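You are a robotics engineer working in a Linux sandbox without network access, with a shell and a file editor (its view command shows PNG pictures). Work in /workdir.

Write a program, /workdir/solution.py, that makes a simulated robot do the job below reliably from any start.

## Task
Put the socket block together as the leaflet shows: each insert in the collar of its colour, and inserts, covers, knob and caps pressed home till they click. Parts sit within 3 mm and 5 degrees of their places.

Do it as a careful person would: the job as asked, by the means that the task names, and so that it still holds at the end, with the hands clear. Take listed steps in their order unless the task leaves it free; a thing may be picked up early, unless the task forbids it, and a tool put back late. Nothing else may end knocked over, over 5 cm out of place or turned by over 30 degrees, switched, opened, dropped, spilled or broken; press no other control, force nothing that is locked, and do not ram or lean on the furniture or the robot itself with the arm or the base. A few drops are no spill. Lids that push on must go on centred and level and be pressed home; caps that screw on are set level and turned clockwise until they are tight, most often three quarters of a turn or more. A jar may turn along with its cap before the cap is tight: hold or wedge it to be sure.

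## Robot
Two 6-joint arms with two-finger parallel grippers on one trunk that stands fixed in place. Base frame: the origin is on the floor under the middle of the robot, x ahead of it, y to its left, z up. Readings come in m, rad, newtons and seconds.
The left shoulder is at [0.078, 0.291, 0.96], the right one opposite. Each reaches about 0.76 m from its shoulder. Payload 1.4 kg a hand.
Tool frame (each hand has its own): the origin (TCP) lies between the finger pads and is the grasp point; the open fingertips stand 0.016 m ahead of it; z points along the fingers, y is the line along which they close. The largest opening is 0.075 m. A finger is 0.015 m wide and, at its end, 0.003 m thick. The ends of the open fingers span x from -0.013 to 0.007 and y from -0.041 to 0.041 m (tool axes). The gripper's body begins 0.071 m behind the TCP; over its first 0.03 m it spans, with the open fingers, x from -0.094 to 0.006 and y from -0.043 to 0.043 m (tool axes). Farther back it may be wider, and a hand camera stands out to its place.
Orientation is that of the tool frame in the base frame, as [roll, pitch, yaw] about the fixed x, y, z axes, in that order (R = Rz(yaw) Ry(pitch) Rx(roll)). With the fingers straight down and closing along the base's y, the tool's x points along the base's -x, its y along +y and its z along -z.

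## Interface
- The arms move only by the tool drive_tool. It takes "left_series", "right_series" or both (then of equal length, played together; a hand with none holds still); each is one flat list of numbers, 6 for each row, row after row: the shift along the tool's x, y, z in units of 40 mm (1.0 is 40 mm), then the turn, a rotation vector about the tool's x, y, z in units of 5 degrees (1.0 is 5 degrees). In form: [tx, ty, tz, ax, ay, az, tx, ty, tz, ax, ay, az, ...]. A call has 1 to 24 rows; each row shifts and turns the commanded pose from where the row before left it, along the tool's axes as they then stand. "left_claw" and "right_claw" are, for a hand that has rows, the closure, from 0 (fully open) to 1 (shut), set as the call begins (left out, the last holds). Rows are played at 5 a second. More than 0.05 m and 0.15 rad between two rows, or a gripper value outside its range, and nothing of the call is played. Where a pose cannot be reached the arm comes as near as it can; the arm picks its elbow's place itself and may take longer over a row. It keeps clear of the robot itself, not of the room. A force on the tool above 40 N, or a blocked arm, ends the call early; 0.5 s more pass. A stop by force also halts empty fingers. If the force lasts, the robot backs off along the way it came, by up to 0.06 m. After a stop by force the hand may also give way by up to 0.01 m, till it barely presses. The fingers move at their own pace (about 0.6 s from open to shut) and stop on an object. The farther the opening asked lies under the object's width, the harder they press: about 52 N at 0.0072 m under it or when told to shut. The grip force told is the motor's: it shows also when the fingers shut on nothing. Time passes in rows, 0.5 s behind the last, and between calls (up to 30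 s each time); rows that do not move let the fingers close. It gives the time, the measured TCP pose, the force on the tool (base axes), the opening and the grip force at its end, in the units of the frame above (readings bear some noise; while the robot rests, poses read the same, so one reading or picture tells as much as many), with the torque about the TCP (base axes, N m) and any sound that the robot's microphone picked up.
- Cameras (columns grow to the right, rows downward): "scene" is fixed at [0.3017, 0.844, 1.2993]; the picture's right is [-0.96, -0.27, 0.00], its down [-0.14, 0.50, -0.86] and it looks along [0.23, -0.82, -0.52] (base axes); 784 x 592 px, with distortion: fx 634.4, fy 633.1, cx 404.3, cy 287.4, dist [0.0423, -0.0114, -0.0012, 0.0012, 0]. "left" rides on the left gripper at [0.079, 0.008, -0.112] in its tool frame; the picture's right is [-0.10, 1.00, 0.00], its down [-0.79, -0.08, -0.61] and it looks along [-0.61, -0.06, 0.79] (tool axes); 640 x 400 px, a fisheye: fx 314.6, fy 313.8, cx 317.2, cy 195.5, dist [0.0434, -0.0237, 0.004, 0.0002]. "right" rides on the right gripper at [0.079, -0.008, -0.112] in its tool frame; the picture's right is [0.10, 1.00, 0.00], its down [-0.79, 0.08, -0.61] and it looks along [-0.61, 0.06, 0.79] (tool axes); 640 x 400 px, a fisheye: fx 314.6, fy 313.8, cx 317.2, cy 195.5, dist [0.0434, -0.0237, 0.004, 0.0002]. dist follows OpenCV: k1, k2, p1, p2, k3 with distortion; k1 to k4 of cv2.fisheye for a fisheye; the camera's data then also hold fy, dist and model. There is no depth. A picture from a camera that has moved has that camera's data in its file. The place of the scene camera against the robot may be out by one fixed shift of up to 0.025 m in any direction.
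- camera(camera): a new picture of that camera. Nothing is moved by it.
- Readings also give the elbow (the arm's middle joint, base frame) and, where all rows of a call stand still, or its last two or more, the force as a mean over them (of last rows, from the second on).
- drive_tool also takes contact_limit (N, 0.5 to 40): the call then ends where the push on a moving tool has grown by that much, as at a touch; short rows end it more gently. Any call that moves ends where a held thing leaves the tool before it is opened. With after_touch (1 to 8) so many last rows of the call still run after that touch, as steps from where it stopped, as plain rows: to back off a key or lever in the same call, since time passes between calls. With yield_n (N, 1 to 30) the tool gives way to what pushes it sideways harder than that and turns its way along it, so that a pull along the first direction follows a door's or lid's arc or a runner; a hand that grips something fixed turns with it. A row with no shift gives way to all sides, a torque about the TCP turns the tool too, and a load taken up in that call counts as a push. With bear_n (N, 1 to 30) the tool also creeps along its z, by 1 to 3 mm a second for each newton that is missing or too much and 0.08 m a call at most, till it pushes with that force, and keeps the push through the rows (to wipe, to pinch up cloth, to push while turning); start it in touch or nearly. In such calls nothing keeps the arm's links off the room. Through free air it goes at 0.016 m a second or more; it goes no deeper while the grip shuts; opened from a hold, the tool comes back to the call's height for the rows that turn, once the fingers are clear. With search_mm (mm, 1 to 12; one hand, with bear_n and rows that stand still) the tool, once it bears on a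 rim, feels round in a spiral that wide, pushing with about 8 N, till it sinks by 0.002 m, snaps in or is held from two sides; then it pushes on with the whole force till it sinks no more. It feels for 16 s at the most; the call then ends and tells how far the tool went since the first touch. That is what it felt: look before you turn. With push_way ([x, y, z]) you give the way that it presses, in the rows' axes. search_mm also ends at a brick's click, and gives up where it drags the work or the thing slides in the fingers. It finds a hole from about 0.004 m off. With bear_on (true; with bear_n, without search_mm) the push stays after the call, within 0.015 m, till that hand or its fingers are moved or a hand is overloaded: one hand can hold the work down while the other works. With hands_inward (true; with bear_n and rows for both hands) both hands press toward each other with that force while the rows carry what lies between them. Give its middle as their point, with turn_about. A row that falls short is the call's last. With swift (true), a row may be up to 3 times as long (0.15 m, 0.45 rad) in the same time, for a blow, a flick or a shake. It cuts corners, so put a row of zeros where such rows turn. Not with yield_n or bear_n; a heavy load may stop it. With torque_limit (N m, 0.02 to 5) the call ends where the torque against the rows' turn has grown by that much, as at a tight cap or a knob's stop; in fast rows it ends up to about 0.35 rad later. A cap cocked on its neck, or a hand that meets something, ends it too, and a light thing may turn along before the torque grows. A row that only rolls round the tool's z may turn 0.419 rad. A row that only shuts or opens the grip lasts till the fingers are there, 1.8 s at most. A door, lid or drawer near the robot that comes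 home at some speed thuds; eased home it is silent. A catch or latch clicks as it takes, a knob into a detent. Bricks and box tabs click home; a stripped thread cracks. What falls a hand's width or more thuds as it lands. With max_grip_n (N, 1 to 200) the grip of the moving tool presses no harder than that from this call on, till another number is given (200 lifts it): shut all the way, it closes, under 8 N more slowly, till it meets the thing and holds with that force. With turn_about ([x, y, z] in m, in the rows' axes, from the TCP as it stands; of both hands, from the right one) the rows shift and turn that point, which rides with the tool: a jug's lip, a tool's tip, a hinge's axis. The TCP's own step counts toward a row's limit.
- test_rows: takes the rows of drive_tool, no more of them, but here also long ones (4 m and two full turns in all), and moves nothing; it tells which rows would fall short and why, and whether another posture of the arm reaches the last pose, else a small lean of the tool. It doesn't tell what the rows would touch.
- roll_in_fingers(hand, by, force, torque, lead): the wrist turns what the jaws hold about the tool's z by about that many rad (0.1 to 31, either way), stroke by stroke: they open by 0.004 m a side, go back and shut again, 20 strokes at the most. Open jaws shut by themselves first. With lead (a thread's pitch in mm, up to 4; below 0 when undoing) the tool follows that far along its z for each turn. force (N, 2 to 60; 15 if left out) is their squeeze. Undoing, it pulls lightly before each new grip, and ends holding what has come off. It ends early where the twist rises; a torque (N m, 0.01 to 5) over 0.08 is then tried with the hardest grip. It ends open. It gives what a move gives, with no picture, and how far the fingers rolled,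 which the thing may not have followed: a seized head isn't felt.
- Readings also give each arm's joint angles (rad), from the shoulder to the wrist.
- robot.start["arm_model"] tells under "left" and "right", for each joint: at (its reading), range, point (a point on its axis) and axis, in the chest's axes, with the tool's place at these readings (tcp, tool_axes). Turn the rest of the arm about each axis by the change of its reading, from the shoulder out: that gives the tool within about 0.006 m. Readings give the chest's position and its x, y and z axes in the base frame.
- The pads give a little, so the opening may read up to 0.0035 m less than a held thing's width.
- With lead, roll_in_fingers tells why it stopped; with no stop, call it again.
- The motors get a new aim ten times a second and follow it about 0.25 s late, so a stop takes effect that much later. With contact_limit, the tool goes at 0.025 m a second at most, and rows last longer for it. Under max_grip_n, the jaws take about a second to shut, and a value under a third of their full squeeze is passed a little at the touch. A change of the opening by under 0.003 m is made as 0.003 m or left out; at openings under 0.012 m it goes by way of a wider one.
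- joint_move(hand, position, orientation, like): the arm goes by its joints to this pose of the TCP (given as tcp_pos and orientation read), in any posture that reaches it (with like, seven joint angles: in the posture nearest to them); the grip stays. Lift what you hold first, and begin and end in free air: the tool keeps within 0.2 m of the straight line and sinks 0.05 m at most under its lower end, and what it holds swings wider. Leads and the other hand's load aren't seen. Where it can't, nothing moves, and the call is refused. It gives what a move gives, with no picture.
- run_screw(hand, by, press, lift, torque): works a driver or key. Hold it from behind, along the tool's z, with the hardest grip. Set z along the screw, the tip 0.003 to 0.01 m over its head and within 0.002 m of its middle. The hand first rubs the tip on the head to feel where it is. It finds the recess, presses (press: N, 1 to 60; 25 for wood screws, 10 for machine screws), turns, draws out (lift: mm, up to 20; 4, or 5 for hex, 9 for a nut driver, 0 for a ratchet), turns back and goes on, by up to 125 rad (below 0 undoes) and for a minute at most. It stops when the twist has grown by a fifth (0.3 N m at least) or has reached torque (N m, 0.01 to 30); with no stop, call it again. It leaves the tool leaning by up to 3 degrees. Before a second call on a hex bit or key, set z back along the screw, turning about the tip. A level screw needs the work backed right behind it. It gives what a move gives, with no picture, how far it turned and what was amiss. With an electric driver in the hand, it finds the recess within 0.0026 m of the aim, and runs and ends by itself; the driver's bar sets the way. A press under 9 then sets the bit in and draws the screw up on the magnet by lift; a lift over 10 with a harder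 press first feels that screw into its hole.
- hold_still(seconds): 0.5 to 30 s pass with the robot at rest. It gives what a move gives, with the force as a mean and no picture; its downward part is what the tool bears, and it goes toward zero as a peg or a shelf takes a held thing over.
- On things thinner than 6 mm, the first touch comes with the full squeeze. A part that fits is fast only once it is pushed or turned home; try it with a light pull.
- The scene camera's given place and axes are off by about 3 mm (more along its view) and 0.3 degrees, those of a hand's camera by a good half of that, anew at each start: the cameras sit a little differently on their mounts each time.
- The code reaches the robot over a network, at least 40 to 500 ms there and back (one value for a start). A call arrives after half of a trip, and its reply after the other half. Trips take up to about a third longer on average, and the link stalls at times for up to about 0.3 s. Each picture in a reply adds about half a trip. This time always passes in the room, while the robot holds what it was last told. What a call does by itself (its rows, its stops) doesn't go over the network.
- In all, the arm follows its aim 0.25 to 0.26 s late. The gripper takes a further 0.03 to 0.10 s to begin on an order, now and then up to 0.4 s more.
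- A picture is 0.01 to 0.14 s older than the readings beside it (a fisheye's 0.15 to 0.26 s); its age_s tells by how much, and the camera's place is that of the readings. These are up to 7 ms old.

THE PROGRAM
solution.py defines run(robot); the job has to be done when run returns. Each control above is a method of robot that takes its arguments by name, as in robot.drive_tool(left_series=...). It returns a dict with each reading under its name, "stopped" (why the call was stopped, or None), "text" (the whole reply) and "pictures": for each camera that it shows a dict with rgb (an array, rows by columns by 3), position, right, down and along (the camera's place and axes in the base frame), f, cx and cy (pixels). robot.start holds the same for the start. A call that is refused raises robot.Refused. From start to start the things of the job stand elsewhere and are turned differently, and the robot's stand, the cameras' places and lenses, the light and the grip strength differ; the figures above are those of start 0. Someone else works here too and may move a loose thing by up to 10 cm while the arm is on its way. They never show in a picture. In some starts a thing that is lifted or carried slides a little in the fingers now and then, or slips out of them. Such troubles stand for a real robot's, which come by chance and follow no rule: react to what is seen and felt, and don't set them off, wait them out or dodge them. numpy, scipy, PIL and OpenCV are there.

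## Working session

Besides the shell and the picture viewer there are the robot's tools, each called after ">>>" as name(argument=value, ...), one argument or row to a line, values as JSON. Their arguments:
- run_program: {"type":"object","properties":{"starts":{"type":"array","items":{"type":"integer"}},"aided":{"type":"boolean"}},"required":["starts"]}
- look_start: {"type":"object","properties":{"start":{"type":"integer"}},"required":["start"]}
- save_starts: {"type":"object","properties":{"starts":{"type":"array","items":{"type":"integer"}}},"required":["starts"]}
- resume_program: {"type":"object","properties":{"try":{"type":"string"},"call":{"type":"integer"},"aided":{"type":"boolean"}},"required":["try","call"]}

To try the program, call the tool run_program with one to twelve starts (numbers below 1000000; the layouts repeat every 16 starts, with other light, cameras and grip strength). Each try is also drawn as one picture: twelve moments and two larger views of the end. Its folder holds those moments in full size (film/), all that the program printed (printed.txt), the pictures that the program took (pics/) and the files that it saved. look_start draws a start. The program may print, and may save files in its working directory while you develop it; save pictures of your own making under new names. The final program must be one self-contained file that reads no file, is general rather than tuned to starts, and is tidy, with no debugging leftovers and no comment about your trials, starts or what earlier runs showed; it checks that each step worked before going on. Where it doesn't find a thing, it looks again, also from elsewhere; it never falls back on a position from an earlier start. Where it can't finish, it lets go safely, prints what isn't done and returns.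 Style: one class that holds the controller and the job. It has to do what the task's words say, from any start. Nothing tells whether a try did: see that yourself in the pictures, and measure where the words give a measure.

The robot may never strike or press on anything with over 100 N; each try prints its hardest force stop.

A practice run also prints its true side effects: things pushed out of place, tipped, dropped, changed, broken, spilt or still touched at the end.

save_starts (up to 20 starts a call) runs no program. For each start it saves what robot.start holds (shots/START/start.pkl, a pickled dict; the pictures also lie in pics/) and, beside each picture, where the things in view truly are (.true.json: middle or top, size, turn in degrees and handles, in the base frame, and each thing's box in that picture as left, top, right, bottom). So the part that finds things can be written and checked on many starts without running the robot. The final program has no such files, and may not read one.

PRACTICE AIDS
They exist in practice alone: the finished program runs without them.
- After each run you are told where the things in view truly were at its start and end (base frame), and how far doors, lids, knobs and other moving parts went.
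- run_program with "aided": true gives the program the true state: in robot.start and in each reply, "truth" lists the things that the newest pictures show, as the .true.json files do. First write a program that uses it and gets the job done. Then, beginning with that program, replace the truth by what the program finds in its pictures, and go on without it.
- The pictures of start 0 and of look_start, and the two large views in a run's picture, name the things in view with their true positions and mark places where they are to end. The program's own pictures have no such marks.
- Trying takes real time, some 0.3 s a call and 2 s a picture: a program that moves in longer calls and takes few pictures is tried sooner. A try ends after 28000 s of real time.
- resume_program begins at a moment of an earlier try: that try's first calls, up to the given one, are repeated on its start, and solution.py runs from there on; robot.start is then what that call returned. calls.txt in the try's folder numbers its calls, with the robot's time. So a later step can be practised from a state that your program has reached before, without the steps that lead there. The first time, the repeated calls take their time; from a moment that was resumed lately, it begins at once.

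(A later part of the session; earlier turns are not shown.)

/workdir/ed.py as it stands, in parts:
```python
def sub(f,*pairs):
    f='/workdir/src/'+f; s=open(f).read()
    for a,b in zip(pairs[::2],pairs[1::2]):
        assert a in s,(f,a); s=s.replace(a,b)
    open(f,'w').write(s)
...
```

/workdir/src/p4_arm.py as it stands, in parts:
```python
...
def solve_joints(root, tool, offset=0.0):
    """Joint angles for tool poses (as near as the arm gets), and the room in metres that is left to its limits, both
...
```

```bash
cd /workdir && grep -n "solve_joints" -r src | head -20 && sed -n 1,200p src/p5_plan.py
```

```text
src/p5_plan.py:97:    room = solve_joints(arm.root, np.array([tools, raised]), arm.offset)[1].min(0)
src/p60_job.py:40:            arm.read = solve_joints(arm.told_root, arm.read_tool)[0]
src/p60_job.py:84:            goal = solve_joints(arm.told_root, moved(arm.read_tool, 0.01 * EZ))[0]
src/p60_job.py:105:        home = solve_joints(arm.root, pose((0.38, 0.24 * arm.side, 0.95), hand_turn(0, 10)))[0]
src/p60_job.py:109:            up, down = (solve_joints(arm.root, np.array([moved(end, EZ * lift * k) for k in (0.5, 1)]))[0]
src/p60_job.py:122:            if self.play(arm, self.route(arm, solve_joints(arm.root, tool)[0], opening), opening, rest=1):
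src/p60_job.py:143:        goal = solve_joints(arm.root, tool)[0]
src/p60_job.py:146:        runs = goal - solve_joints(arm.root, starts)[0]
src/p60_job.py:158:        q = solve_joints(arm.root, tool)[0]
src/p60_job.py:168:        path = solve_joints(arm.root, tools)[0]
src/p4_arm.py:52:def solve_joints(root, tool, offset=0.0):
src/old/dev_e5.py:16:            goal=solve_joints(arm.root,T)[0]; pt=carry(T,PAD[None])[0]; d=runup(arm,goal,pt,.014*EZ); s=np.sign(d)
src/old/dev_e5.py:20:                low=np.zeros(6) if k<4 else solve_joints(arm.root,moved(T,-.006*EZ))[0]-goal
src/old/dev_e3.py:14:        J.travel(arm,top(.025)); J.play(arm,[],rest=1); see(r,J,arm,part,2); J.play(arm,[solve_joints(arm.root,top(.02))[0]],pace=.4,rest=1); refit(r,J,arm,part)
src/old/dev_e3.py:23:            J.jump(arm,arm.q); J.play(arm,[solve_joints(arm.root,moved(arm.tool,up*(.02-rel()[2]*MM)))[0]],pace=.3,rest=1); refit(r,J,arm,part)
src/old/dev_id.py:4:    goal=pose((0.56,0.05,0.87),hand_turn(0,35)); q=solve_joints(arm.root,goal)[0]; log(np.degrees(q))
src/old/dev_e8.py:9:        def best(root,Ts): q,room=solve_joints(root,np.array(Ts)); k=room.argmax(); log('room',room[k]); return Ts[k]
src/old/dev_e8.py:17:            R.parked=False; J.play(R,[solve_joints(R.root,best(R.root,Ts))[0]],rest=2); v=J.look(R); show(J,v,(part.shape,P,()))
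src/old/dev_e8.py:18:        J.play(R,[solve_joints(R.root,moved(R.tool,-.12*EY))[0]]); J.park(R)
src/old/dev_e4.py:21:        J.travel(arm,top(.025)); J.play(arm,[],rest=1); see(r,J,arm,part,2); J.play(arm,[solve_joints(arm.root,top(.02))[0]],pace=.4,rest=1); refit(r,J,arm,part)


# ---------------------------------------------------------------- the parts, and ways to hold them

PAD = np.array([-0.5, 0, 8.5]) * MM  # middle of a finger's 15 mm square end, in the tool's frame
TIP = np.array([7, 0, 16]) * MM  # the fingers' lowest edge when the hand leans forward
WIDE, NARROW = 0.016, 0.006  # how much wider than a loose part the fingers open round it, and where room is short
ROOMY_GRIPS = [(False, WIDE, 0, 0), (True, WIDE, 0, 0), (True, NARROW, 0, 0)]
TIGHT_GRIPS = [(True, NARROW, slack * MM, higher * MM) for slack, higher in ((2, 0), (2, 4), (4, 0), (4, 4), (4, 8), (7, 8))]
SIDE_RESTS = [spin(EX, 90), spin(EX, -90)]
END_RESTS = [spin(EY, 90), spin(EY, -90)]
UPRIGHT, UPSIDE_DOWN = np.eye(4), spin(EX, 180)


def make_grips(holds, setback):
    """Tool poses in a part's frame. A hold is (heading, x, z, width, fitting), in degrees and mm.

    A hold for fitting keeps the fingers above z; any other has their ends centred there and comes from all round.
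    A hand that leans far, to reach far, takes hold nearer by `setback`.
    """
    rows = []
    for heading, x, z, width, fitting in holds:
        for back, lean in itertools.product((0, 180), range(-40, 61, 5) if fitting else range(-180, 180, 10)):
            rise = 7.5 * (abs(np.cos(lean * DEG)) + abs(np.sin(lean * DEG))) * fitting
            place = (x, 0, z + rise) + hand_turn(heading + back, 0)[:, 0] * np.interp(lean, (25, 40), (0, setback))
            rows.append((pose(place * MM, hand_turn(heading + back, lean)) @ pose(-PAD), width * MM, fitting))
    tools, widths, fitting = map(np.array, zip(*rows))
    return Record(tool=tools, width=widths, fitting=fitting)


def make_thing(name, pieces, step=1.5, **facts):
    return Record(name=name, pieces=pieces, shape=make_shape(step, pieces), rough=make_shape(2.5 * step, pieces),
                  pose=None, **facts)


def make_part(name, pieces, seats, turns, holds, rests, joint, press, looks=None, setback=0):
    """A loose part; lengths in mm. `seats` are its places (x, z) on the box, and it fits them in `turns` turns.

    It looks the same from above in `looks` turns, if those are more. `press` is the height on it where the fingertips
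    push it home, and how far apart they stand for that.
    """
    turns, looks = (np.array([spin(EZ, 360 * k / count) for k in range(count)]) for count in (turns, looks or turns))
    part = make_thing(name, pieces, seats=[pose((x * MM, 0, z * MM)) for x, z in seats], turns=turns, looks=looks,
                      grips=make_grips(holds, setback), rests=[UPRIGHT] + rests, joint=joint, press=np.array(press) * MM,
                      round=len(turns) > 4, seat=None, places=[], done=False, duds=[], score=0)
    part.size = round(part.shape.half[0] / MM)
    return part


def make_joint(entry, depth, lip=(0, 0), slope=(0, 0), offset=(0, 0), aside=3.5, askew=8.0, spare=6.0, leeway=0.0, clicks=True):
    """How a part meets the box, in mm and degrees.

    It meets the rim `entry` over its seat and is safely in at `depth` under that, less any `leeway` while the fingers
    are in the way, if it is no more than `aside` off centre and `askew` off level. Its corner at `lip` (x, y) goes in
    first, tilted by `slope` and set back by `offset` (inward for a peg; outward, below zero, for what goes over one).
    The fingers have `spare` room to let go of it.
    """
    return Record(entry=entry * MM, depth=depth * MM, lip=np.array(lip) * MM, slope=np.array(slope) * DEG,
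                  offset=np.array(offset) * MM, aside=aside * MM, askew=askew * DEG, spare=spare * MM,
                  leeway=leeway * MM, clicks=clicks)


def make_parts():
    """The parts in the order in which they go on."""
    parts, all_rests = [], SIDE_RESTS + END_RESTS + [UPSIDE_DOWN]
    for name, paint, x in (("socket", DARK, 0), ("switch", RED, -PITCH), ("timer", BLUE, PITCH)):
        holds = [(90, 0, 19, 46, True), (0, 0, 19, 40, True), (90, 0, 20, 46, False), (0, 0, 20, 40, False)]
        parts.append(make_part(name + " insert", insert_pieces(paint), [(x, 19)], 2, holds, all_rests,
                               make_joint(32, 14, (23, 20), (5.5, 6), (3.5, 3.5)), (43, 20)))
    parts.append(make_part("frame", frame_pieces(), [(0, BOX_TOP)], 2, [(90, 35.5, 3, 18, True)], [],
                           make_joint(4, 4, aside=6, askew=3, spare=2.2, leeway=1.3, clicks=False), (7, 66), setback=15))
    for name, pieces, x, press in (("socket", socket_cover_pieces(), 0, (20.5, 44)),
                                   ("switch", switch_cover_pieces(), -PITCH, (16, 14)),
                                   ("timer", timer_cover_pieces(), PITCH, (14.1, 44))):
        holds = [(heading, 0, z, 56, fitting) for heading in (90, 0) for z, fitting in ((4, True), (4, False), (11, False))]
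        parts.append(make_part(name + " cover", pieces, [(x, 54)], 2, holds, all_rests,
                               make_joint(8, 7, (19, 15), (3, 4), (-2, -2)), press, 4 if name == "timer" else 2))
    parts.append(make_part("knob", knob_pieces(), [(PITCH, 68.1)], 12,
                           [(90, 0, 3.5, 27, True), (90, 0, 4.5, 27, False), (90, 0, 12, 27, False)],
                           SIDE_RESTS + [UPSIDE_DOWN], make_joint(9.9, 8, aside=7), (17, 6)))
    for _ in range(2):
        parts.append(make_part("cap", cap_pieces(), [(-HOLE_X, 37), (HOLE_X, 37)], 12,
                               [(90, 0, 10.5, 23.5, True), (90, 0, 9.5, 23.5, False), (90, 0, 15, 23.5, False)],
                               SIDE_RESTS + [UPSIDE_DOWN], make_joint(10, 8, aside=7), (22, 6)))
    return parts


def way_up(tools):
    """The way nearest to straight up that slides the fingers off what lies between them."""
    return unit(EZ - tools[..., :3, 1] * tools[..., 2:3, 1])


def hand_costs(arm, tools, crates, opening, spare=0.0, slack=0.0):
    """How awkward each tool pose is for the arm, or infinity where it cannot be had even with some slack."""
    raised = tools.copy()
    raised[:, :3, 3] += 0.03 * way_up(tools)
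    room = solve_joints(arm.root, np.array([tools, raised]), arm.offset)[1].min(0)
    costs, k = np.full(len(tools), np.inf), np.flatnonzero(room + slack > MM)
    if len(k):
        points = hand_points(opening, spare)
        tip = points[:, 2] > -0.02
        near, far = (clearance(carry(tools[k], points[which]), crates + own_body(arm.side)) for which in (tip, ~tip))
        cost = (0.6 * (1 + tools[k, 2, 2]) + 1.5 * np.exp(-room[k] / 0.012) + 2 * tools[k, 2, 1] ** 2
                + 2 * np.exp(-np.abs(far) / 0.008) + 0.5 * np.exp(-np.abs(near) / 0.002)
                + 2 * np.maximum(0.7 + tools[k, 2, 2], 0))
        for blocked in arm.blocked:
            cost += 3 * np.exp(-np.sum(((tools[k] - blocked) / [0.6, 0.6, 0.6, 0.03]) ** 2, axis=(1, 2)))
        costs[k] = np.where((near + slack > 0.5 * MM) & (far + slack > 4 * MM), cost, np.inf)
    return costs


def grip_costs(arms, part, poses, crates, spare, slack, usable=True):
    """For each pose of a part, and each arm and grip: its cost, and which of the part's like turns is best for it."""
    grips, variants = part.grips, (np.array(poses)[:, None] @ part.turns).reshape(-1, 4, 4)
    costs = np.full((len(variants), len(arms), len(grips.tool)), np.inf)
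    level = np.abs(variants[:, 2, :3] @ grips.tool[:, :3, 1].T) < 0.62
    from_above = variants[:, 2, :3] @ grips.tool[:, :3, 2].T < -0.5
    for width in np.unique(grips.width):
        n, g = np.nonzero(level & from_above & usable & (grips.width == width))
        for a, arm in enumerate(arms if len(n) else []):
            costs[n, a, g] = hand_costs(arm, variants[n] @ grips.tool[g], crates, width, spare, slack)
    costs = costs.reshape(len(poses), len(part.turns), -1)
    return costs.min(1), costs.argmin(1)
```

```bash
cd /workdir && cat src/p4_arm.py && cat build.sh && wc -l src/*
```

```text
# ---------------------------------------------------------------- the arm and the hand

SHOULDER_OUT, UPPER_ARM, FOREARM, WRIST = 0.02, 0.264, np.array([0.245, 0, 0.06]), 0.074
TCP_FROM_WRIST = np.array([0.044, 0, 0.1663])
JOINT_LOW = np.array([-2.5, -1.53, 0.6, -1.53, -1.53, -2.05])
JOINT_HIGH = np.array([2.5, 2.05, 3.05, 1.53, 1.53, 2.05])
STIFFNESS = np.array([80.0, 80, 80, 10, 10, 10])  # N m per rad that a joint's command leads it by
DRAG = np.array([0.22, 0.7, 0.45, 0.4, 0.38, 0.35]) * DEG  # what a moving joint trails its command by
BACKLASH = np.array([0.3, 0, 0, 0, 0, 0]) * DEG
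JOINT_DOUBT = np.array([0.6, 0.7, 0.8, 2.5, 1.5, 2.5]) * DEG  # how far a joint's reading may be out
FOOTING_TILT, FOOTING_DOUBT = np.array([0, -1.2, 0]) * DEG, np.array([0.4, 0.4, 0.2]) * DEG
LEAST_BEND = JOINT_LOW[2] - np.arctan2(FOREARM[2], FOREARM[0])  # a straighter elbow can snap through
STRETCH = (UPPER_ARM + np.linalg.norm(FOREARM)) * np.cos(LEAST_BEND / 2)
FULL_OPENING = 0.075
# Sections of a finger in mm: z, x of its flared edge, thickness. Its straight edge is at x = 7.
FINGER = np.array([[16, -8, 3], [8, -11, 3.5], [0, -14, 5], [-12, -19, 7.5], [-25, -26, 10], [-37, -36, 14],
                   [-48, -49, 17], [-58, -67, 21], [-68, -94, 24]], float)
CAMERA_AT = np.array([0.079, 0, -0.112])
CLEAR_SIGHT = unit(np.array([-0.36, 0, 0.93]))  # a way from the camera that the fingers are not in


def about(axis, angles):
    return Rotation.from_rotvec(np.multiply.outer(angles, axis)).as_matrix()


def chain(root, q):
    """For an arm that stands at pose `root` with joint angles q (one set or many): the tool's pose, and each
    joint's point and axis."""
    q = np.asarray(q, float)
    base = root[:3, :3] @ about(EZ, q[..., 0])
    upper = base @ about(EY, q[..., 1])
    fore = upper @ about(EY, q[..., 2] - np.pi / 2)
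    link = fore @ about(EY, q[..., 3])
    hand = link @ about(EZ, q[..., 4]) @ rot(EY * np.pi / 2) @ about(EZ, q[..., 5])
    shoulder = root[:3, 3] + SHOULDER_OUT * base[..., 0]
    elbow = shoulder + UPPER_ARM * upper[..., 2]
    cuff = elbow + fore @ FOREARM
    wrist = cuff + WRIST * link[..., 0]
    tool = np.broadcast_to(np.eye(4), q.shape[:-1] + (4, 4)).copy()
    tool[..., :3, :3], tool[..., :3, 3] = hand, wrist + hand @ TCP_FROM_WRIST
    points = np.stack([root[:3, 3] + 0 * wrist, shoulder, elbow, cuff, wrist, wrist], -2)
    return tool, points, np.stack([base[..., 2]] + [base[..., 1]] * 3 + [link[..., 2], hand[..., 2]], -2)


def jacobian(root, q, point):
    _, points, axes = chain(root, q)
    return np.vstack([np.cross(axes, point - points).T, axes.T])


def solve_joints(root, tool, offset=0.0):
    """Joint angles for tool poses (as near as the arm gets), and the room in metres that is left to its limits, both
    for those angles and for the readings, which are less by `offset`."""
    tool = inv(root) @ tool
    hand = tool[..., :3, :3]
    wrist = tool[..., :3, 3] - hand @ TCP_FROM_WRIST
    q = np.zeros(tool.shape[:-2] + (6,))
    q[..., 0] = np.arctan2(wrist[..., 1], wrist[..., 0])
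    local = np.swapaxes(about(EZ, q[..., 0]), -1, -2) @ hand
    pitch = np.arctan2(-local[..., 2, 2], local[..., 0, 2])
    q[..., 4] = np.arcsin(np.clip(local[..., 1, 2], -1, 1))
    q[..., 5] = np.arctan2(local[..., 1, 0], local[..., 1, 1])
    out = np.hypot(wrist[..., 0], wrist[..., 1]) - SHOULDER_OUT - WRIST * np.cos(pitch)
    up = wrist[..., 2] + WRIST * np.sin(pitch)
    span, fore = np.hypot(out, up), np.linalg.norm(FOREARM)
    bend = np.arccos(np.clip((span ** 2 - UPPER_ARM ** 2 - fore ** 2) / (2 * UPPER_ARM * fore), -1, np.cos(LEAST_BEND)))
    q[..., 1] = np.arctan2(out, up) - np.arctan2(fore * np.sin(bend), UPPER_ARM + fore * np.cos(bend))
    q[..., 2] = bend + np.arctan2(FOREARM[2], FOREARM[0])
    q[..., 3] = pitch - q[..., 1] - q[..., 2] + np.pi / 2
    limits = np.minimum(q - np.maximum(offset, 0) - JOINT_LOW, JOINT_HIGH + np.minimum(offset, 0) - q)
    return np.clip(q, JOINT_LOW, JOINT_HIGH), np.minimum(STRETCH - span, 0.15 * limits[..., [0, 1, 3, 4, 5]].min(-1))


def finger_points(opening, sections):
    """Points on the skin of the two fingers, in the tool's frame."""
    return [np.array([[x, side * (opening / 2 / MM + y), z] for z, flare, thick in sections
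                      for x in np.linspace(7, flare, 3 if z > -20 else 5) for y in (0, thick)]) * MM for side in (-1, 1)]


def hand_points(opening, spare=0.0):
    """Points on the whole hand: body, motor, the camera on its stalk, and the fingers as they open by `spare` more."""
    body = [[x, y, z] for x in (-96, -68, -40, -13, 14) for y in (-48, -24, 0, 24, 48) for z in (-70, -95)]
    motor = [[-44 + 34 * np.cos(a), 34 * np.sin(a), z] for a in np.arange(8) * np.pi / 4 for z in (-125, -160)]
    camera = [[86 + x, y, -121 + z] for x, z in ((19, 0), (-19, 0), (0, 19), (0, -19), (13, 13)) for y in (-22, 0, 22)]
    stalk = [[x, y, -117] for x in (15, 35, 55) for y in (-10, 10)]
    spread = np.clip(FULL_OPENING - opening, 0, spare) / 2 / MM
    hull = np.c_[FINGER[:, 0], np.interp(FINGER[:, 0], (-54, 16), (-94, -8)), FINGER[:, 2] + spread]
    return np.vstack(finger_points(opening, hull) + [np.array(body + motor + camera + stalk) * MM])


def hand_screens(opening):
    """Convex solids, in the tool's frame, that cover the hand where its camera sees it."""
    solids = [hull_planes(f) for rows in (FINGER[:5], FINGER[4:]) for f in finger_points(opening + 2 * MM, rows)]
    return placed(solids + [hull_planes(oblong(110, 110, -66, -41), oblong(110, 110, -130, -41))], np.eye(4), 1.2 * MM)


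def finger_outline():
    """The edges of the open fingers that stand out against the table in the hand's own camera."""
    heights = (12, 6, 0, -8, -16, -25, -34, -42)
    thick, flare = (2.5, 3.6, 4.7, 6.0, 8.1, 12.0, 15.7, 19.1), (-8.1, -13.5, -18.6, -23.5, -28.5, -34.1)
    pieces = dots([CAMERA_AT], EZ, PLAIN) + solid(oblong(1, 1, -200), oblong(1, 1, -201))
    for side in (-1, 1):
        for line in (np.array([[7, side * (37.5 + y), z] for y, z in zip(thick, heights)]) * MM,
                     np.array([[x, side * 37.5, z] for x, z in zip(flare, heights)]) * MM):
            pieces += [edge(a, b, EX, EX, PLAIN) for a, b in zip(line, line[1:])]
    shape = make_shape(2, pieces)
    shape.middle = CAMERA_AT
    return shape


def camera_mount(picture, tool):
    """Where a hand's camera truly sits in the tool's frame, from how it sees the open fingers."""
    told = inv(tool) @ camera_pose(picture)
    view, shape = mount_view(make_view(picture), told), finger_outline()
    guesses = [pose(np.array(shift) * MM) for shift in itertools.product((-2.5, 0, 2.5), repeat=3)]
    poses = fit([view], shape, guesses, (8, 6, 4, 3, 2, 2), ties(4 * MM, 0.15 * DEG))
    return inv(poses[support([view], shape, poses)[0].argmax()]) @ told


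def hand_turn(heading, lean):
    """The tool's axes with the fingers down, leant forward by `lean` and facing `heading` (degrees)."""
    return rot(EZ * heading * DEG) @ rot(-EY * lean * DEG) @ np.diag([-1.0, 1, -1])


# ---------------------------------------------------------------- keeping clear

TRAVEL_FLOOR = TABLE_TOP + 0.085


def crate(p, middle, half):
    """An obstacle: a box with these half sizes round `middle` in the frame of pose p."""
    return inv(p @ pose(middle)), np.asarray(half, float)


def outside(points, obstacle):
    """How far each point lies outside an obstacle; below zero within it."""
    frame, half = obstacle
    out = np.abs(points @ frame[:3, :3].T + frame[:3, 3]) - half
    return np.linalg.norm(np.maximum(out, 0), axis=-1) + np.minimum(out.max(-1), 0)


def clearance(points, crates, floor=TABLE_TOP):
    """The least distance from each set of points (last but one axis) to the floor and the obstacles."""
    sets = points.reshape(-1, *points.shape[-2:])
    least, middles = sets[..., 2].min(-1) - floor, sets.mean(1)
    radii = np.linalg.norm(sets - middles[:, None], axis=-1).max(1)
    for obstacle in crates:
        k = np.flatnonzero(outside(middles, obstacle) - radii < np.minimum(least, 0.03))
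        least[k] = np.minimum(least[k], outside(sets[k], obstacle).min(-1))
    return least.reshape(points.shape[:-2])


def own_body(side):
    """The slab that the arms stand on, its mast, and the other arm where it waits."""
    return [crate(np.eye(4), (0.05, 0, 0.84), (0.135, 0.44, 0.045)), crate(np.eye(4), (0, 0, 1.2), (0.08, 0.06, 0.4)),
            crate(np.eye(4), (0.2, -0.47 * side, 1.1), (0.22, 0.17, 0.17)),
            crate(np.eye(4), (0.06, 0.3 * side, 0.95), (0.075, 0.06, 0.1))]
#!/bin/bash
# build.sh dev [checkpoint.pkl nparts] | build.sh final
cd /workdir
if [ "$1" = final ]; then cat src/p[0-9]*.py src/z_main.py | grep -v '#D$' > solution.py
else cat src/p[0-9]*.py src/dev_base.py > solution.py; [ -n "$2" ] && echo "RESUME='$(realpath $2)'; RESUME_PARTS=${3:-10}" >> solution.py; fi
python3 -m py_compile solution.py
     86 src/dev_base.py
      0 src/old
     66 src/p0_head.py
    114 src/p1_shape.py
     73 src/p1b_parts.py
    194 src/p2_view.py
    176 src/p3_find.py
    158 src/p4_arm.py
    123 src/p5_plan.py
    171 src/p60_job.py
    371 src/p65_see.py
    405 src/p70_work.py
      4 src/z_main.py
   1941 totalwc: src/old: Is a directory
```

```bash
cd /workdir && cat > /tmp/e.py <<'EOF'
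from ed import *
sub('p5_plan.py', "room = solve_joints(arm.root, np.array([tools, raised]), arm.offset)[1].min(0)",
    "room = np.minimum(*(solve_joints(arm.root, poses, arm.offset)[1] for poses in (tools, raised)))")
EOF
PYTHONPATH=. python3 /tmp/e.py && ./build.sh dev && cat src/p60_job.py && cat src/p70_work.py
```

```text
# ---------------------------------------------------------------- the controller and the job

# Places of the left tool to look over the work from (x, y, z, heading, lean); the right one's are mirrored.
SURVEY = [(0.28, 0.06, 0.97, -15, 15), (0.36, 0.03, 0.97, -30, 15), (0.44, 0.24, 0.93, -45, 15),
          (0.48, 0.42, 0.93, -75, 15), (0.36, 0.36, 0.93, -90, -15), (0.32, 0.30, 0.97, 5, 15)]


class SocketBlockJob:
    """Finds the parts with the hand cameras and fits them one by one, steering by sight against the box."""

    def __init__(self, robot):
        self.robot = robot
        self.arms = []
        for name, side in zip(HANDS, (1, -1)):
            points = np.array(robot.start["arm_model"][name]["point"]) + robot.start["chest position"]
            root = pose(np.r_[points[0, :2], points[1, 2]])
            self.arms.append(Record(name=name, side=side, told_root=root, root=root, offset=np.zeros(6), sag=np.zeros(6),
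                                    way=np.zeros(6), blocked=[], slack=0.0, part=None))
        self.clicks = self.pops = self.surveys = 0
        self.failed = Counter()  # how often each check or step has failed with the part that is being put on
        self.note(robot.start)
        for arm in self.arms:
            arm.sent, arm.parked, arm.adrift = arm.read.copy(), False, True
            arm.mount = camera_mount(robot.start["pictures"][arm.name], arm.read_tool)
        self.box, self.board = make_thing("box", box_pieces(), 3), make_thing("board", board_pieces(), 12)
        self.parts = make_parts()

    # ------------------------------------------------------------ moving

    def note(self, reply):
        """Takes over the readings of a reply."""
        self.reply = reply
        heard = " ".join(line for line in reply["text"].splitlines() if line.startswith("heard"))
        self.clicks, self.pops = self.clicks + heard.count("snap"), self.pops + heard.count("pop")
        for arm in self.arms:
            turn = Rotation.from_euler("xyz", reply[arm.name + "_orientation"]).as_matrix()
            arm.read_tool = pose(reply[arm.name + "_tcp_pos"], turn)
            arm.read = solve_joints(arm.told_root, arm.read_tool)[0]
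            arm.q = arm.read + arm.offset
            arm.tool = chain(arm.root, arm.q)[0]
            arm.opening = reply[arm.name + "_grip_width"]

    def play(self, arm, path, opening=None, pace=1.0, rest=0, free=True, **options):
        """Commands the joints along a path. Tells whether it was played to its end."""
        joints = [arm.sent]
        for q in path:
            start, goal = joints[-1], q - arm.offset
            for count in itertools.count(max(1, int(np.abs(goal - start).max() / (0.14 * pace)))):
                steps = np.linspace(start, goal, count + 1)
                tools = chain(arm.root, steps)[0]
                if (np.array([gap(a, b) for a, b in zip(tools, tools[1:])]) < pace * np.array([0.045, 0.14])).all():
                    break
            joints += list(steps[1:])
        joints += joints[-1:] * rest
        tools = chain(arm.root, np.array(joints))[0]
        rows = [np.r_[step[:3, 3] / 0.04, rotvec(step) / (5 * DEG)] for step in map(np.matmul, map(inv, tools), tools[1:])]
        if opening is not None:
            options[arm.name + "_claw"] = float(np.clip(1 - opening / FULL_OPENING, 0, 1))
        for first in range(0, len(rows), 24):
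            series = {arm.name + "_series": np.ravel(rows[first:first + 24]).tolist()}
            self.note(self.robot.drive_tool(**series, **options))
            arm.sent = joints[min(first + 24, len(rows))]
            halted = self.reply["stopped"] or arm.name + " hand out of reach" in self.reply["text"]
            if halted:
                arm.sent, arm.adrift = arm.read.copy(), True
            if arm.part and arm.opening < 0.45 * arm.width:
                part, arm.part = arm.part, None
                part.pose = resting(part.shape, pose(turn=(arm.tool @ arm.hold)[:3, :3]), self.under(arm.tool[:3, 3], True))
                self.failed["grip"] += 1
                self.play(arm, [], opening=arm.opening + 0.012, rest=2)
                self.rise(arm, 0.03 * EZ)
                raise RuntimeError("it slipped out of the fingers")
            if halted:
                return False
        if free:
            arm.sent = arm.read + np.clip(arm.sent - arm.read, -2.5 * DEG, 2.5 * DEG)
        return True

    def retake(self, arm):
        """After a stop the robot's command is not known exactly: sets it outright, in free air."""
        if arm.adrift:
            goal = solve_joints(arm.told_root, moved(arm.read_tool, 0.01 * EZ))[0]
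            tool = chain(arm.told_root, goal)[0]
            with suppress(self.robot.Refused):
                self.note(self.robot.joint_move(hand=arm.name, position=tool[:3, 3].tolist(),
                                                orientation=Rotation.from_matrix(tool[:3, :3]).as_euler("xyz").tolist()))
                arm.sent, arm.adrift = goal, False

    def outline(self, arm, opening=None):
        """Points on the hand and on what it holds, in the tool's frame."""
        hand = hand_points(max(arm.opening, opening or 0))
        return np.vstack([hand, carry(arm.hold, arm.part.shape.points)]) if arm.part else hand

    def route(self, arm, goal, opening=None):
        """Joint waypoints to the goal: up clear of the parts, across, and down."""
        points = self.outline(arm, opening)
        crates = own_body(arm.side)
        if self.box.pose is not None:
            crates.append(crate(self.box.pose, (0, 0, 0.05), (0.16, 0.055, 0.05)))
        ends = chain(arm.root, np.array([arm.q, goal]))[0]
        if gap(*ends)[0] < 0.025 and gap(*ends)[1] < 12 * DEG:
            return [goal]
        home = solve_joints(arm.root, pose((0.38, 0.24 * arm.side, 0.95), hand_turn(0, 10)))[0]
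        best = None
        for extra, via in itertools.product((0, 0.02, 0.04, 0.07, 0.11), ([], [home])):
            lifts = np.maximum(TRAVEL_FLOOR + 0.003 + extra - carry(ends, points)[..., 2].min(-1), 0)
            up, down = (solve_joints(arm.root, np.array([moved(end, EZ * lift * k) for k in (0.5, 1)]))[0]
                        for end, lift in zip(ends, lifts))
            cross = [up[1]] + via + [down[1]]
            steps = np.vstack([np.linspace(a, b, 14) for a, b in zip(cross, cross[1:])])
            room = clearance(carry(chain(arm.root, steps)[0], points), crates, TRAVEL_FLOOR).min()
            cost = extra + 0.09 * len(via) - 20 * min(room, 0)
            if best is None or cost < best[0]:
                best = cost, (list(up) if lifts[0] else []) + via + (list(down[::-1]) if lifts[1] else []) + [goal]
        return best[1]

    def go(self, arm, tool, opening=None):
        for _ in range(3):
            self.retake(arm)
            if self.play(arm, self.route(arm, solve_joints(arm.root, tool)[0], opening), opening, rest=1):
                return
        arm.blocked.append(tool)
        raise RuntimeError(f"the {arm.name} arm is held up")

    def park(self, arm):
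        if not arm.parked:
            self.go(arm, pose((0.27, 0.45 * arm.side, 0.97), hand_turn(25 * arm.side, 5)))
            arm.parked = True

    def travel(self, arm, tool, opening=None):
        """Takes the tool to a pose in free air, with the other arm out of the way."""
        for other in self.arms:
            if other is not arm:
                self.park(other)
        arm.parked = False
        self.go(arm, tool, opening)

    def land(self, arm, tool, up=EZ, free=True):
        """Comes down to a pose with every joint under way, so that the friction of each can be allowed for. The joints
        keep to the ways they last landed in, where they can, so that their backlash is the same as in the last picture."""
        goal = solve_joints(arm.root, tool)[0]
        turns = np.array(list(itertools.product((-3, -1.5, 0, 1.5, 3), repeat=3)))
        starts = np.array([moved(tool, 0.014 * up) @ pose(PAD, rot(turn * DEG)) @ pose(-PAD) for turn in turns])
        runs = goal - solve_joints(arm.root, starts)[0]
        shares = np.clip(runs / (2 * DRAG + BACKLASH), -1, 1)
        run = runs[np.argmax((np.abs(shares) + shares * arm.way) @ [2, 1, 1, 1, 1, 0.3] - 0.05 * np.abs(turns).sum(1))]
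        arm.way, drag = np.sign(run), np.sign(run) * DRAG
        path = [-run - drag] * 2 + [drag - share * run for share in (1, 0.7, 0.4, 0.15, 0)]
        self.play(arm, goal + arm.sag + np.array(path), free=False)
        if free:
            arm.sag = np.clip(arm.sag + goal - arm.q - 0.4 * np.clip(goal - arm.q, -2 * DRAG, 2 * DRAG), -4 * DRAG, 4 * DRAG)
        return ((tool - arm.tool) @ np.r_[PAD, 1])[:3]

    def bearing(self, arm, tool, force, point):
        """The joint commands that make the soft arm, held at this pose, push with a force through a point."""
        q = solve_joints(arm.root, tool)[0]
        return q + arm.sag + jacobian(arm.root, q, point)[:3].T @ force / STIFFNESS

    def ease(self, arm, goal, rows, **options):
        """Takes the joint commands evenly to a goal, whatever the hand is up against."""
        return self.play(arm, np.linspace(arm.sent + arm.offset, goal, rows + 1)[1:], free=False, **options)

    def rise(self, arm, shift):
        """Takes the push off the hand and draws it straight away."""
        tools = np.array([moved(arm.tool, share * shift) for share in (0, 0.2, 0.45, 0.7, 1)])
        path = solve_joints(arm.root, tools)[0]
        lead = np.clip(3 * (path[-1] - path[0]) / 4, -DRAG, DRAG)
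        self.play(arm, path + arm.sag + lead, rest=1)
        self.retake(arm)

    # ------------------------------------------------------------ planning

    def crates(self, skip=None):
        """All that stands on the table, as obstacles."""
        out = [crate(thing.pose, (low + high) / 2, (high - low) / 2)
               for thing, count in ((self.board, None), (self.box, 2)) for low, high in thing.shape.extents[:count]]
        for part in self.parts:
            if part.done:
                proud = part.shape.points[part.shape.points[:, 2] + part.seat[2, 3] > COLLAR_TOP * MM]
                half = np.r_[proud.max(0)[:2], part.press[0] / 2]
                out.append(crate(self.box.pose @ part.seat, half[2] * EZ, half))
            elif part.pose is not None and part is not skip:
                out.append(crate(part.pose, part.shape.middle, part.shape.half))
        return out

    def free_seats(self, part):
        return [seat for seat in part.seats if not any(other.done and np.allclose(other.seat, seat) for other in self.parts)]

    def seat_of(self, part, p, leeway=0.0):
        """The seat that a part at this pose is well into, if any."""
        for seat in self.free_seats(part):
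            off = inv(self.box.pose @ seat) @ p
            square = part.round or abs(off[0, 0]) > np.cos(6 * DEG)
            log('   seat off', off[:3, 3] * 1000, np.degrees(rotvec(off))) if np.linalg.norm(off[:3, 3]) < 0.05 else 0  #D
            if (square and off[2, 2] > np.cos(part.joint.askew) and np.linalg.norm(off[:2, 3]) < part.joint.aside
                    and -5 * MM < off[2, 3] < part.joint.entry - 0.5 * part.joint.depth + leeway):
                return seat
        return None

    def staging_poses(self, part):
        """Ways to lay a part on bare spots of the board, where it can be taken anew; with none, where it has lain."""
        grid = np.meshgrid(np.arange(-0.24, 0.25, 0.01), np.arange(-0.13, 0.14, 0.01), [BOARD_THICK])
        local = np.stack(grid, -1).reshape(-1, 3)
        spots, radius = carry(self.board.pose, local), np.linalg.norm(part.shape.half[:2])
        room = np.min([outside(spots + 0.008 * EZ, other) for other in self.crates(part)[1:]], axis=0) - radius
        room = np.minimum(room, 2 * ((self.board.shape.half - np.abs(local))[:, :2].min(1) - radius))
        chosen = set()
        for wish in ((0.38, 0), (0.34, 0.1), (0.34, -0.1), (0.44, 0.2), (0.44, -0.2), (0.38, -0.32)):
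            k = np.argmax(np.minimum(room, 0.035) - 0.12 * np.linalg.norm(spots[:, :2] - wish, axis=1))
            chosen |= {k} if room[k] > 3 * MM else set()
        return [resting(part.shape, spin(EZ, yaw) @ rest, spots[k]) for k in chosen for rest in part.rests
                for yaw in range(0, 1 if part.round and rest[2, 2] ** 2 > 0.5 else 180, 30)] or part.places

    def prospects(self, part, staged, slack):
        """Where a part may be carried: for each goal its seat (if it is one), the pose, and the cost of going on from
        there; and for each arm and grip the least cost of getting the part into a seat."""
        crates, seats = self.crates(part), self.free_seats(part)
        goals = [self.box.pose @ seat @ pose((0, 0, part.joint.entry - part.joint.depth)) for seat in seats]
        direct = ahead = grip_costs(self.arms, part, goals, crates, part.joint.spare, slack, part.grips.fitting)[0].min(0)
        stages, onward = self.staging_poses(part) if staged else [], []
        if stages:
            put = grip_costs(self.arms, part, stages, crates, WIDE, slack)[0]
            for _ in range(3):
                onward = (put + ahead).min(1) + 1
                ahead = np.minimum(direct, (put + onward[:, None]).min(0))
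        return list(zip(seats + [None] * len(stages), goals + stages, np.r_[np.zeros(len(seats)), onward])), ahead

    def choose_grip(self, part, attempts):
        """The arm and grip that begin the best way to a seat, be it straight there or by laying the part down between.

        Takes the first of the attempts that has one. Each tells whether the part may be laid down, how much wider the
        fingers open, by how much the room may fall short, and how much higher than usual they take hold. A part that
        has been laid down time and again is allowed less room still, lest it be moved to and fro for ever.
        """
        for staged, spare, slack, higher in attempts:
            aim, slack = moved(part.pose, higher * EZ), slack + 2 * MM * np.clip(self.failed["direct way"] - 2, 0, 3)
            take, turns = grip_costs(self.arms, part, [aim], self.crates(part), spare, slack)
            costs = take[0] + self.prospects(part, staged, slack)[1]
            way = costs.argmin()
            if costs[way] < (99 if staged else 1.8):
                log('plan', part.name, round(take.min(), 2), round(take[0, way], 2), round(costs[way], 2), spare, slack, higher)  #D
                a, g = divmod(way, len(part.grips.tool))
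                return Record(arm=self.arms[a], tool=inv(part.pose) @ aim @ part.turns[turns[0, way]] @ part.grips.tool[g],
                              width=part.grips.width[g], fitting=part.grips.fitting[g] and not higher, spare=spare, slack=slack)
        return None

    def choose_goal(self, arm, part):
        """The seat, or else the place to lay it down, that is best for a part as it is held."""
        for staged in (False, True):
            seats, goals, onward = zip(*self.prospects(part, staged, arm.slack)[0])
< truncated lines 253-280 >
...k = grip.slack
        log('   arm', arm.name, 'width', grip.width, 'lean', round(np.degrees(np.arccos(min(1, -(part.pose @ grip.tool)[2, 2])))), 'fitting', grip.fitting)  #D
        self.travel(arm, moved(part.pose @ grip.tool, 0.04 * up), opening)
        try:
            self.close_in(arm, part, grip, up)
        except RuntimeError:
            self.failed["grip"] += 1
            arm.blocked.append(part.pose @ grip.tool)
            self.play(arm, [], opening=opening, rest=3)
            self.rise(arm, 0.03 * up)
            raise
        on_box, self.failed["grip"] = self.on_box(part), 0
        arm.part, arm.hold, arm.width = part, inv(grip.tool), grip.width
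        part.places, part.pose = part.places if on_box and part.places else part.places + [part.pose], None
        arm.fitting = grip.fitting and not (on_box and part.round)
        self.rise(arm, 0.045 * EZ)
        arm.fitting &= self.see_held(self.look(arm))

    def close_in(self, arm, part, grip, up):
        """Brings the fingers down round a part, by sight, and shuts them on it."""
        there = self.see_part(self.look(arm), part, 1.2)
        if there:
            self.land(arm, moved(part.pose @ grip.tool, 0.018 * up))
        if not there or not self.see_part(self.look(arm), part, 0.4):
            raise RuntimeError("it was not where it had been")
        sag = arm.sag
        for slack in (1, 1.2, 1.4, 1.7, 2, 2.5, 3):
            miss = self.land(arm, part.pose @ grip.tool, up)
            log('   land', miss * 1000)  #D
            if np.linalg.norm(miss / [2, 2, 1.2]) < slack * MM:
                break
            if slack == 3 or miss[2] < -7 * MM:
                arm.sag = sag
                raise RuntimeError("the fingers do not get round it")
        self.play(arm, [], opening=0, rest=4)
        log('   closed', round(arm.opening * 1000, 1), grip.width * 1000)  #D
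        if not -5.5 * MM < arm.opening - grip.width < 2 * MM:
            raise RuntimeError("the fingers missed it")

    def touch_down(self, arm, tool):
        """Lowers the hand through this pose till it, or what it holds, is borne."""
        for depth in np.arange(0, 0.021, 0.004):
            if self.land(arm, moved(tool, -depth * EZ), free=False)[2] < -4 * MM:
                break

    def nudge(self, part):
        """Drags a part that lies on the box toward its seat, with the fingertips on top of it."""
        def level():
            local = inv(self.box.pose) @ part.pose
            return pose(local[:3, 3], swing(local[:3, 2], EZ) @ local[:3, :3])

        self.failed["nudge"] += 1
        arm, way = self.come_over(part, level())
        hold, view = inv(level()) @ way, self.look(arm)
        self.see_box(view)
        if not self.see_part(view, part, 1.2):
            raise RuntimeError("it was not where it had been")
        start = level()
        goal = min((seat @ turn for seat in self.free_seats(part) for turn in part.looks), key=lambda p: sum(gap(p, start)))
        goal[2, 3] = start[2, 3]
        self.touch_down(arm, self.box.pose @ start @ hold)
        rise = (arm.tool - self.box.pose @ start @ hold)[2, 3] * EZ
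        start, goal = (moved(self.box.pose @ p @ hold, rise) for p in (start, goal))
        tips, pull = carry(np.array([start, goal]), TIP[None])[:, 0], 3 * unit((goal - start)[:3, 3])
        log('   nudge', (goal - start)[:3, 3] * 1000, rise * 1000, np.degrees(rotvec(goal @ inv(start))))  #D
        self.ease(arm, self.bearing(arm, start, -7 * EZ, tips[0]), 3)
        self.ease(arm, self.bearing(arm, goal, pull - 7 * EZ, tips[1]), 12)
        log('      left', (goal - arm.tool)[:3, 3] * 1000)  #D
        jiggles = 4 * about(EZ, np.arange(16) * np.pi / 4) @ EX
        self.play(arm, [self.bearing(arm, goal, jiggle - 7 * EZ, tips[1]) for jiggle in jiggles], free=False)
        log('      left', (goal - arm.tool)[:3, 3] * 1000)  #D
        part.pose = arm.tool @ inv(hold)
        self.ease(arm, arm.q + arm.sag, 2)
        self.rise(arm, 0.035 * EZ)

    def release(self, arm, spare):
        self.ease(arm, arm.q + arm.sag, 2)
        part, arm.part = arm.part, None
        part.pose = arm.tool @ arm.hold
        self.play(arm, [], opening=arm.width + spare, rest=3)
        self.rise(arm, 0.035 * way_up(arm.tool))

    def lay_down(self, arm, goal):
        """Lowers the held part till it is borne, and lets go."""
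        self.failed["direct way"] += 1
        self.travel(arm, moved(goal @ inv(arm.hold), 0.025 * EZ))
        self.see_held(self.look(arm))
        self.touch_down(arm, goal @ inv(arm.hold))
        self.release(arm, WIDE)

    # ------------------------------------------------------------ fitting

    def work_in(self, arm, part, seat, attempt):
        """Sets the part on its rim and wiggles it in. One with a lip dips that in first and slides it against the rim.

        The wiggling ends once it has dropped in, lest it lever out what it sits on. Each new attempt comes from the
        other side, a little askew, and wiggles for longer.
        """
        joint, side, rows = part.joint, (-1) ** attempt, 36 + 13 * min(attempt, 2)
        mouth = self.box.pose @ seat @ pose((0, 0, joint.entry)) @ spin(EZ, side * (0, 1, 1, 0)[attempt])
        signs = np.array([side, 1])
        corner, back = np.r_[signs * joint.lip, 0], np.r_[-signs * joint.offset, 0]
        tilt, dip = np.array([-joint.slope[1], side * joint.slope[0], 0]), -3 * MM * EZ

        def tool_at(turn, shift):
            return mouth @ pose(corner + shift, rot(turn)) @ pose(-corner) @ inv(arm.hold)

        def bearing(tool, down, aside=0):
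            return self.bearing(arm, tool, mouth[:3, :3] @ (aside - down * EZ), mouth[:3, 3])

        def sunk():
            return -(inv(mouth) @ arm.tool @ arm.hold)[2, 3]

        def tell():  #D
            p = inv(mouth) @ arm.tool @ arm.hold; log('      at', p[:3, 3] * 1000, np.degrees(rotvec(p)))  #D
        self.land(arm, tool_at(tilt, back + dip), mouth[:3, 2], free=False)
        tell()  #D
        self.ease(arm, bearing(tool_at(tilt, back + dip), 2.5), 2)
        if joint.lip.any():
            for turn, down, aside in ((tilt, 3, 2.5), (tilt * EX, 3.5, 2), (0 * tilt, 4, 1.5)):
                self.ease(arm, bearing(tool_at(turn, dip), down, -aside * unit(back)), 4)
        tell()  #D
        sizes = np.interp(range(rows), (0, 4, rows - 8, rows - 1), (0, 0.6, 1 + 0.15 * attempt, 0))
        wiggles = [bearing(mouth @ pose(dip) @ spin(EZ, 2 * size * np.sin(0.4 * np.pi * k)) @ inv(arm.hold), 4,
                           3.5 * size * rot(EZ * side * k * np.pi / 4) @ EX) for k, size in enumerate(sizes)]
        enough = min(sunk() + max(0.6 * joint.entry, 4.5 * MM), np.inf if attempt else joint.entry - 1.5 * MM)
        for first in range(0, rows, 9):
            if sunk() < enough:
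                self.play(arm, wiggles[first:first + 9], free=False)
                log('      sunk', round(sunk() * 1000, 1))  #D
        self.ease(arm, wiggles[-1], 2)
        tell()  #D

    def box_screens(self):
        return placed(self.box.shape.solids, self.box.pose, -0.5 * MM)

    def fit_in(self, arm, part, seat):
        """Sets the held part into its seat, and lets go once the picture shows that it is in."""
        def above(height):
            return self.box.pose @ seat @ pose((0, 0, part.joint.entry + height)) @ inv(arm.hold)

        self.travel(arm, above(0.03))
        view = self.look(arm)
        self.see_held(view)
        self.see_box(view)
        for attempt in range(2 if len(part.looks) > len(part.turns) else 4):
            deepest = above(-part.joint.depth)[None]
            if np.isinf(hand_costs(arm, deepest, self.crates(part), arm.width, 0, arm.slack + 4 * MM)[0]):
                raise RuntimeError("it has shifted in the fingers")
            self.land(arm, above(0.016))
            view = self.look(arm)
            self.see_held(view)
            self.see_box(view)
            self.work_in(arm, part, seat, attempt)
            view = self.look(arm)
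            self.see_box(view)
            shows = self.see_held(view, self.box_screens())
            if shows and self.seat_of(part, arm.tool @ arm.hold, part.joint.leeway) is not None or self.clicks > part.clicks:
                part.seat = seat
                return self.release(arm, part.joint.spare + 0.5 * MM)
            if part.round:
                self.gauge(view, self.box.pose @ seat @ pose((0, 0, part.joint.entry)))
            self.rise(arm, 0.025 * EZ)
        if len(part.looks) > len(part.turns):
            arm.hold = arm.hold @ part.looks[1]
        arm.fitting = len(part.looks) > len(part.turns) and self.failed["fit"] % 3 < 2
        self.failed["fit"] += 1
        raise RuntimeError("it would not go in")

    def come_over(self, part, seat):
        """Brings the fingertips that can best press a seated part over it. Gives the arm and its pose on the box."""
        height, opening = part.press
        ways = np.array([seat @ pose((0, 0, height + 3 * MM), hand_turn(heading, lean)) @ pose(-TIP)
                         for heading in (0, 90, 180, 270) for lean in range(10, 61, 5)])
        for slack in (0, 2 * MM, 5 * MM):
            costs = np.array([hand_costs(arm, self.box.pose @ ways, self.crates(part), opening, 0, slack) + 0.3 * arm.parked
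                              for arm in self.arms])
            if np.isfinite(costs.min()):
                a, k = np.unravel_index(costs.argmin(), costs.shape)
                log('   press', self.arms[a].name, k, round(costs.min(), 2))  #D
                self.travel(self.arms[a], moved(self.box.pose @ ways[k], 0.03 * EZ), opening)
                return self.arms[a], ways[k]
        raise RuntimeError("no hand can press it")

    def press_home(self, part):
        """Checks that the part sits in its seat, and presses it till it clicks."""
        seat, part.seat = part.seat, None
        arm, way = self.come_over(part, seat)
        if not self.sits_in(self.look(arm), part, seat, 0.33 if part.joint.clicks else 0.45) and self.clicks == part.clicks:
            self.failed["seat"] += 1
            arm.blocked.append(self.box.pose @ way)
            raise RuntimeError("it does not sit in its place")
        if part.joint.clicks:
            self.push(arm, part, self.box.pose @ way)
            if self.clicks == part.clicks:
                self.failed["click"] += 1
                arm.blocked.append(self.box.pose @ way)
                raise RuntimeError("it did not click")
        part.seat = seat

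    def mend(self):
        """If a catch has been heard to spring, presses the parts that lie open again till as many have clicked."""
        fast = [part for part in self.parts if part.done and part.joint.clicks]
        for k, part in reversed(list(enumerate(fast))):
            if self.pops == 0 or self.clicks - self.pops >= len(fast):
                break
            if not any(other.seat[0, 3] == part.seat[0, 3] and not other.round for other in fast[k + 1:]):
                log('MEND', part.name, self.clicks, self.pops)  #D
                arm, way = self.come_over(part, part.seat)
                self.see_box(self.look(arm))
                part.clicks = self.clicks
                self.push(arm, part, self.box.pose @ way)
        if self.pops and self.clicks - self.pops < len(fast):
            print("A catch has sprung and could not be pressed home again.")
        self.clicks, self.pops = len(fast), 0

    def push(self, arm, part, tool):
        """Pushes with the fingertips, harder and harder, till the part has clicked."""
        up, tip = self.box.pose[:3, 2], carry(tool, TIP[None])[0]
        self.land(arm, moved(tool, 0.004 * up))
        for depth in (0.002, 0.005):
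            self.land(arm, moved(tool, -depth * up), free=False)
        def tell(*a): log('      tip', *a, (carry(arm.tool, TIP[None])[0] - tip) @ self.box.pose[:3, :3] * 1000, self.clicks)  #D
        touch = self.bearing(arm, tool, -4 * up, tip)
        self.ease(arm, touch, 2)
        tell()  #D
        for force in (14, 20, 24, 28, 32, 36):
            push = self.bearing(arm, tool, -force * up, tip)
            path = [touch + share * (push - touch) for share in (0.3, 0.6, 0.85, 1, 1, 1, 0.6, 0.3, 0)]
            played = self.play(arm, path, free=False)
            tell(force)  #D
            if self.clicks > part.clicks or not played:
                break
        self.ease(arm, arm.q + arm.sag, 2)
        self.rise(arm, 0.035 * EZ)

    # ------------------------------------------------------------ the job

    def advance(self, part):
        """Does the next thing that a part needs, from whatever state it is in."""
        holder = next((arm for arm in self.arms if arm.part), None)
        if part.done:
            self.mend()
        elif holder:
            seat, goal = self.choose_goal(holder, part)
            self.lay_down(holder, goal) if seat is None else self.fit_in(holder, part, seat)
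        elif part.seat is not None:
            self.press_home(part)
            part.done, part.pose = True, None
            box = make_thing("box", self.box.pieces + shifted(part.pieces, part.seat[:3, 3]), 3)
            box.pose, self.box = self.box.pose, box
        else:
            self.locate(part)
            if part.seat is None or self.failed["click"] > 2:
                part.seat, self.failed["click"] = None, 0
                self.pick(part)

    def put_on(self, part):
        part.clicks, troubles = self.clicks, []
        self.failed.clear()
        for arm in self.arms:
            arm.blocked.clear()
        log('PART', part.name, self.robot.n); self.robot.tag = part.name  #D
        for _ in range(40):
            try:
                self.advance(part)
            except RuntimeError as trouble:
                log('TROUBLE', trouble, self.robot.n)  #D
                troubles.append(trouble)
                if len(troubles) > 12:
                    raise
            checkpoint(self)  #D
            if part.done and not self.pops:
                return
        raise RuntimeError("it does not get to its place")

    def finish(self):
        """Lays down what is still held, and takes the hands away."""
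        for arm in self.arms:
            try:
                if arm.part:
                    arm.fitting = False
                    self.lay_down(arm, self.choose_goal(arm, arm.part)[1])
                self.park(arm)
            except Exception as trouble:
                print(f"The {arm.name} hand could not be cleared: {trouble}.")

    def run(self):
        try:
            self.get_bearings()
            checkpoint(self)  #D
            for part in self.parts:
                self.put_on(part)
        except Exception as trouble:
            import traceback; log(traceback.format_exc())  #D
            print(f"Stopped, as {trouble}. Not put on:", ", ".join(part.name for part in self.parts if not part.done))
        self.finish()
```

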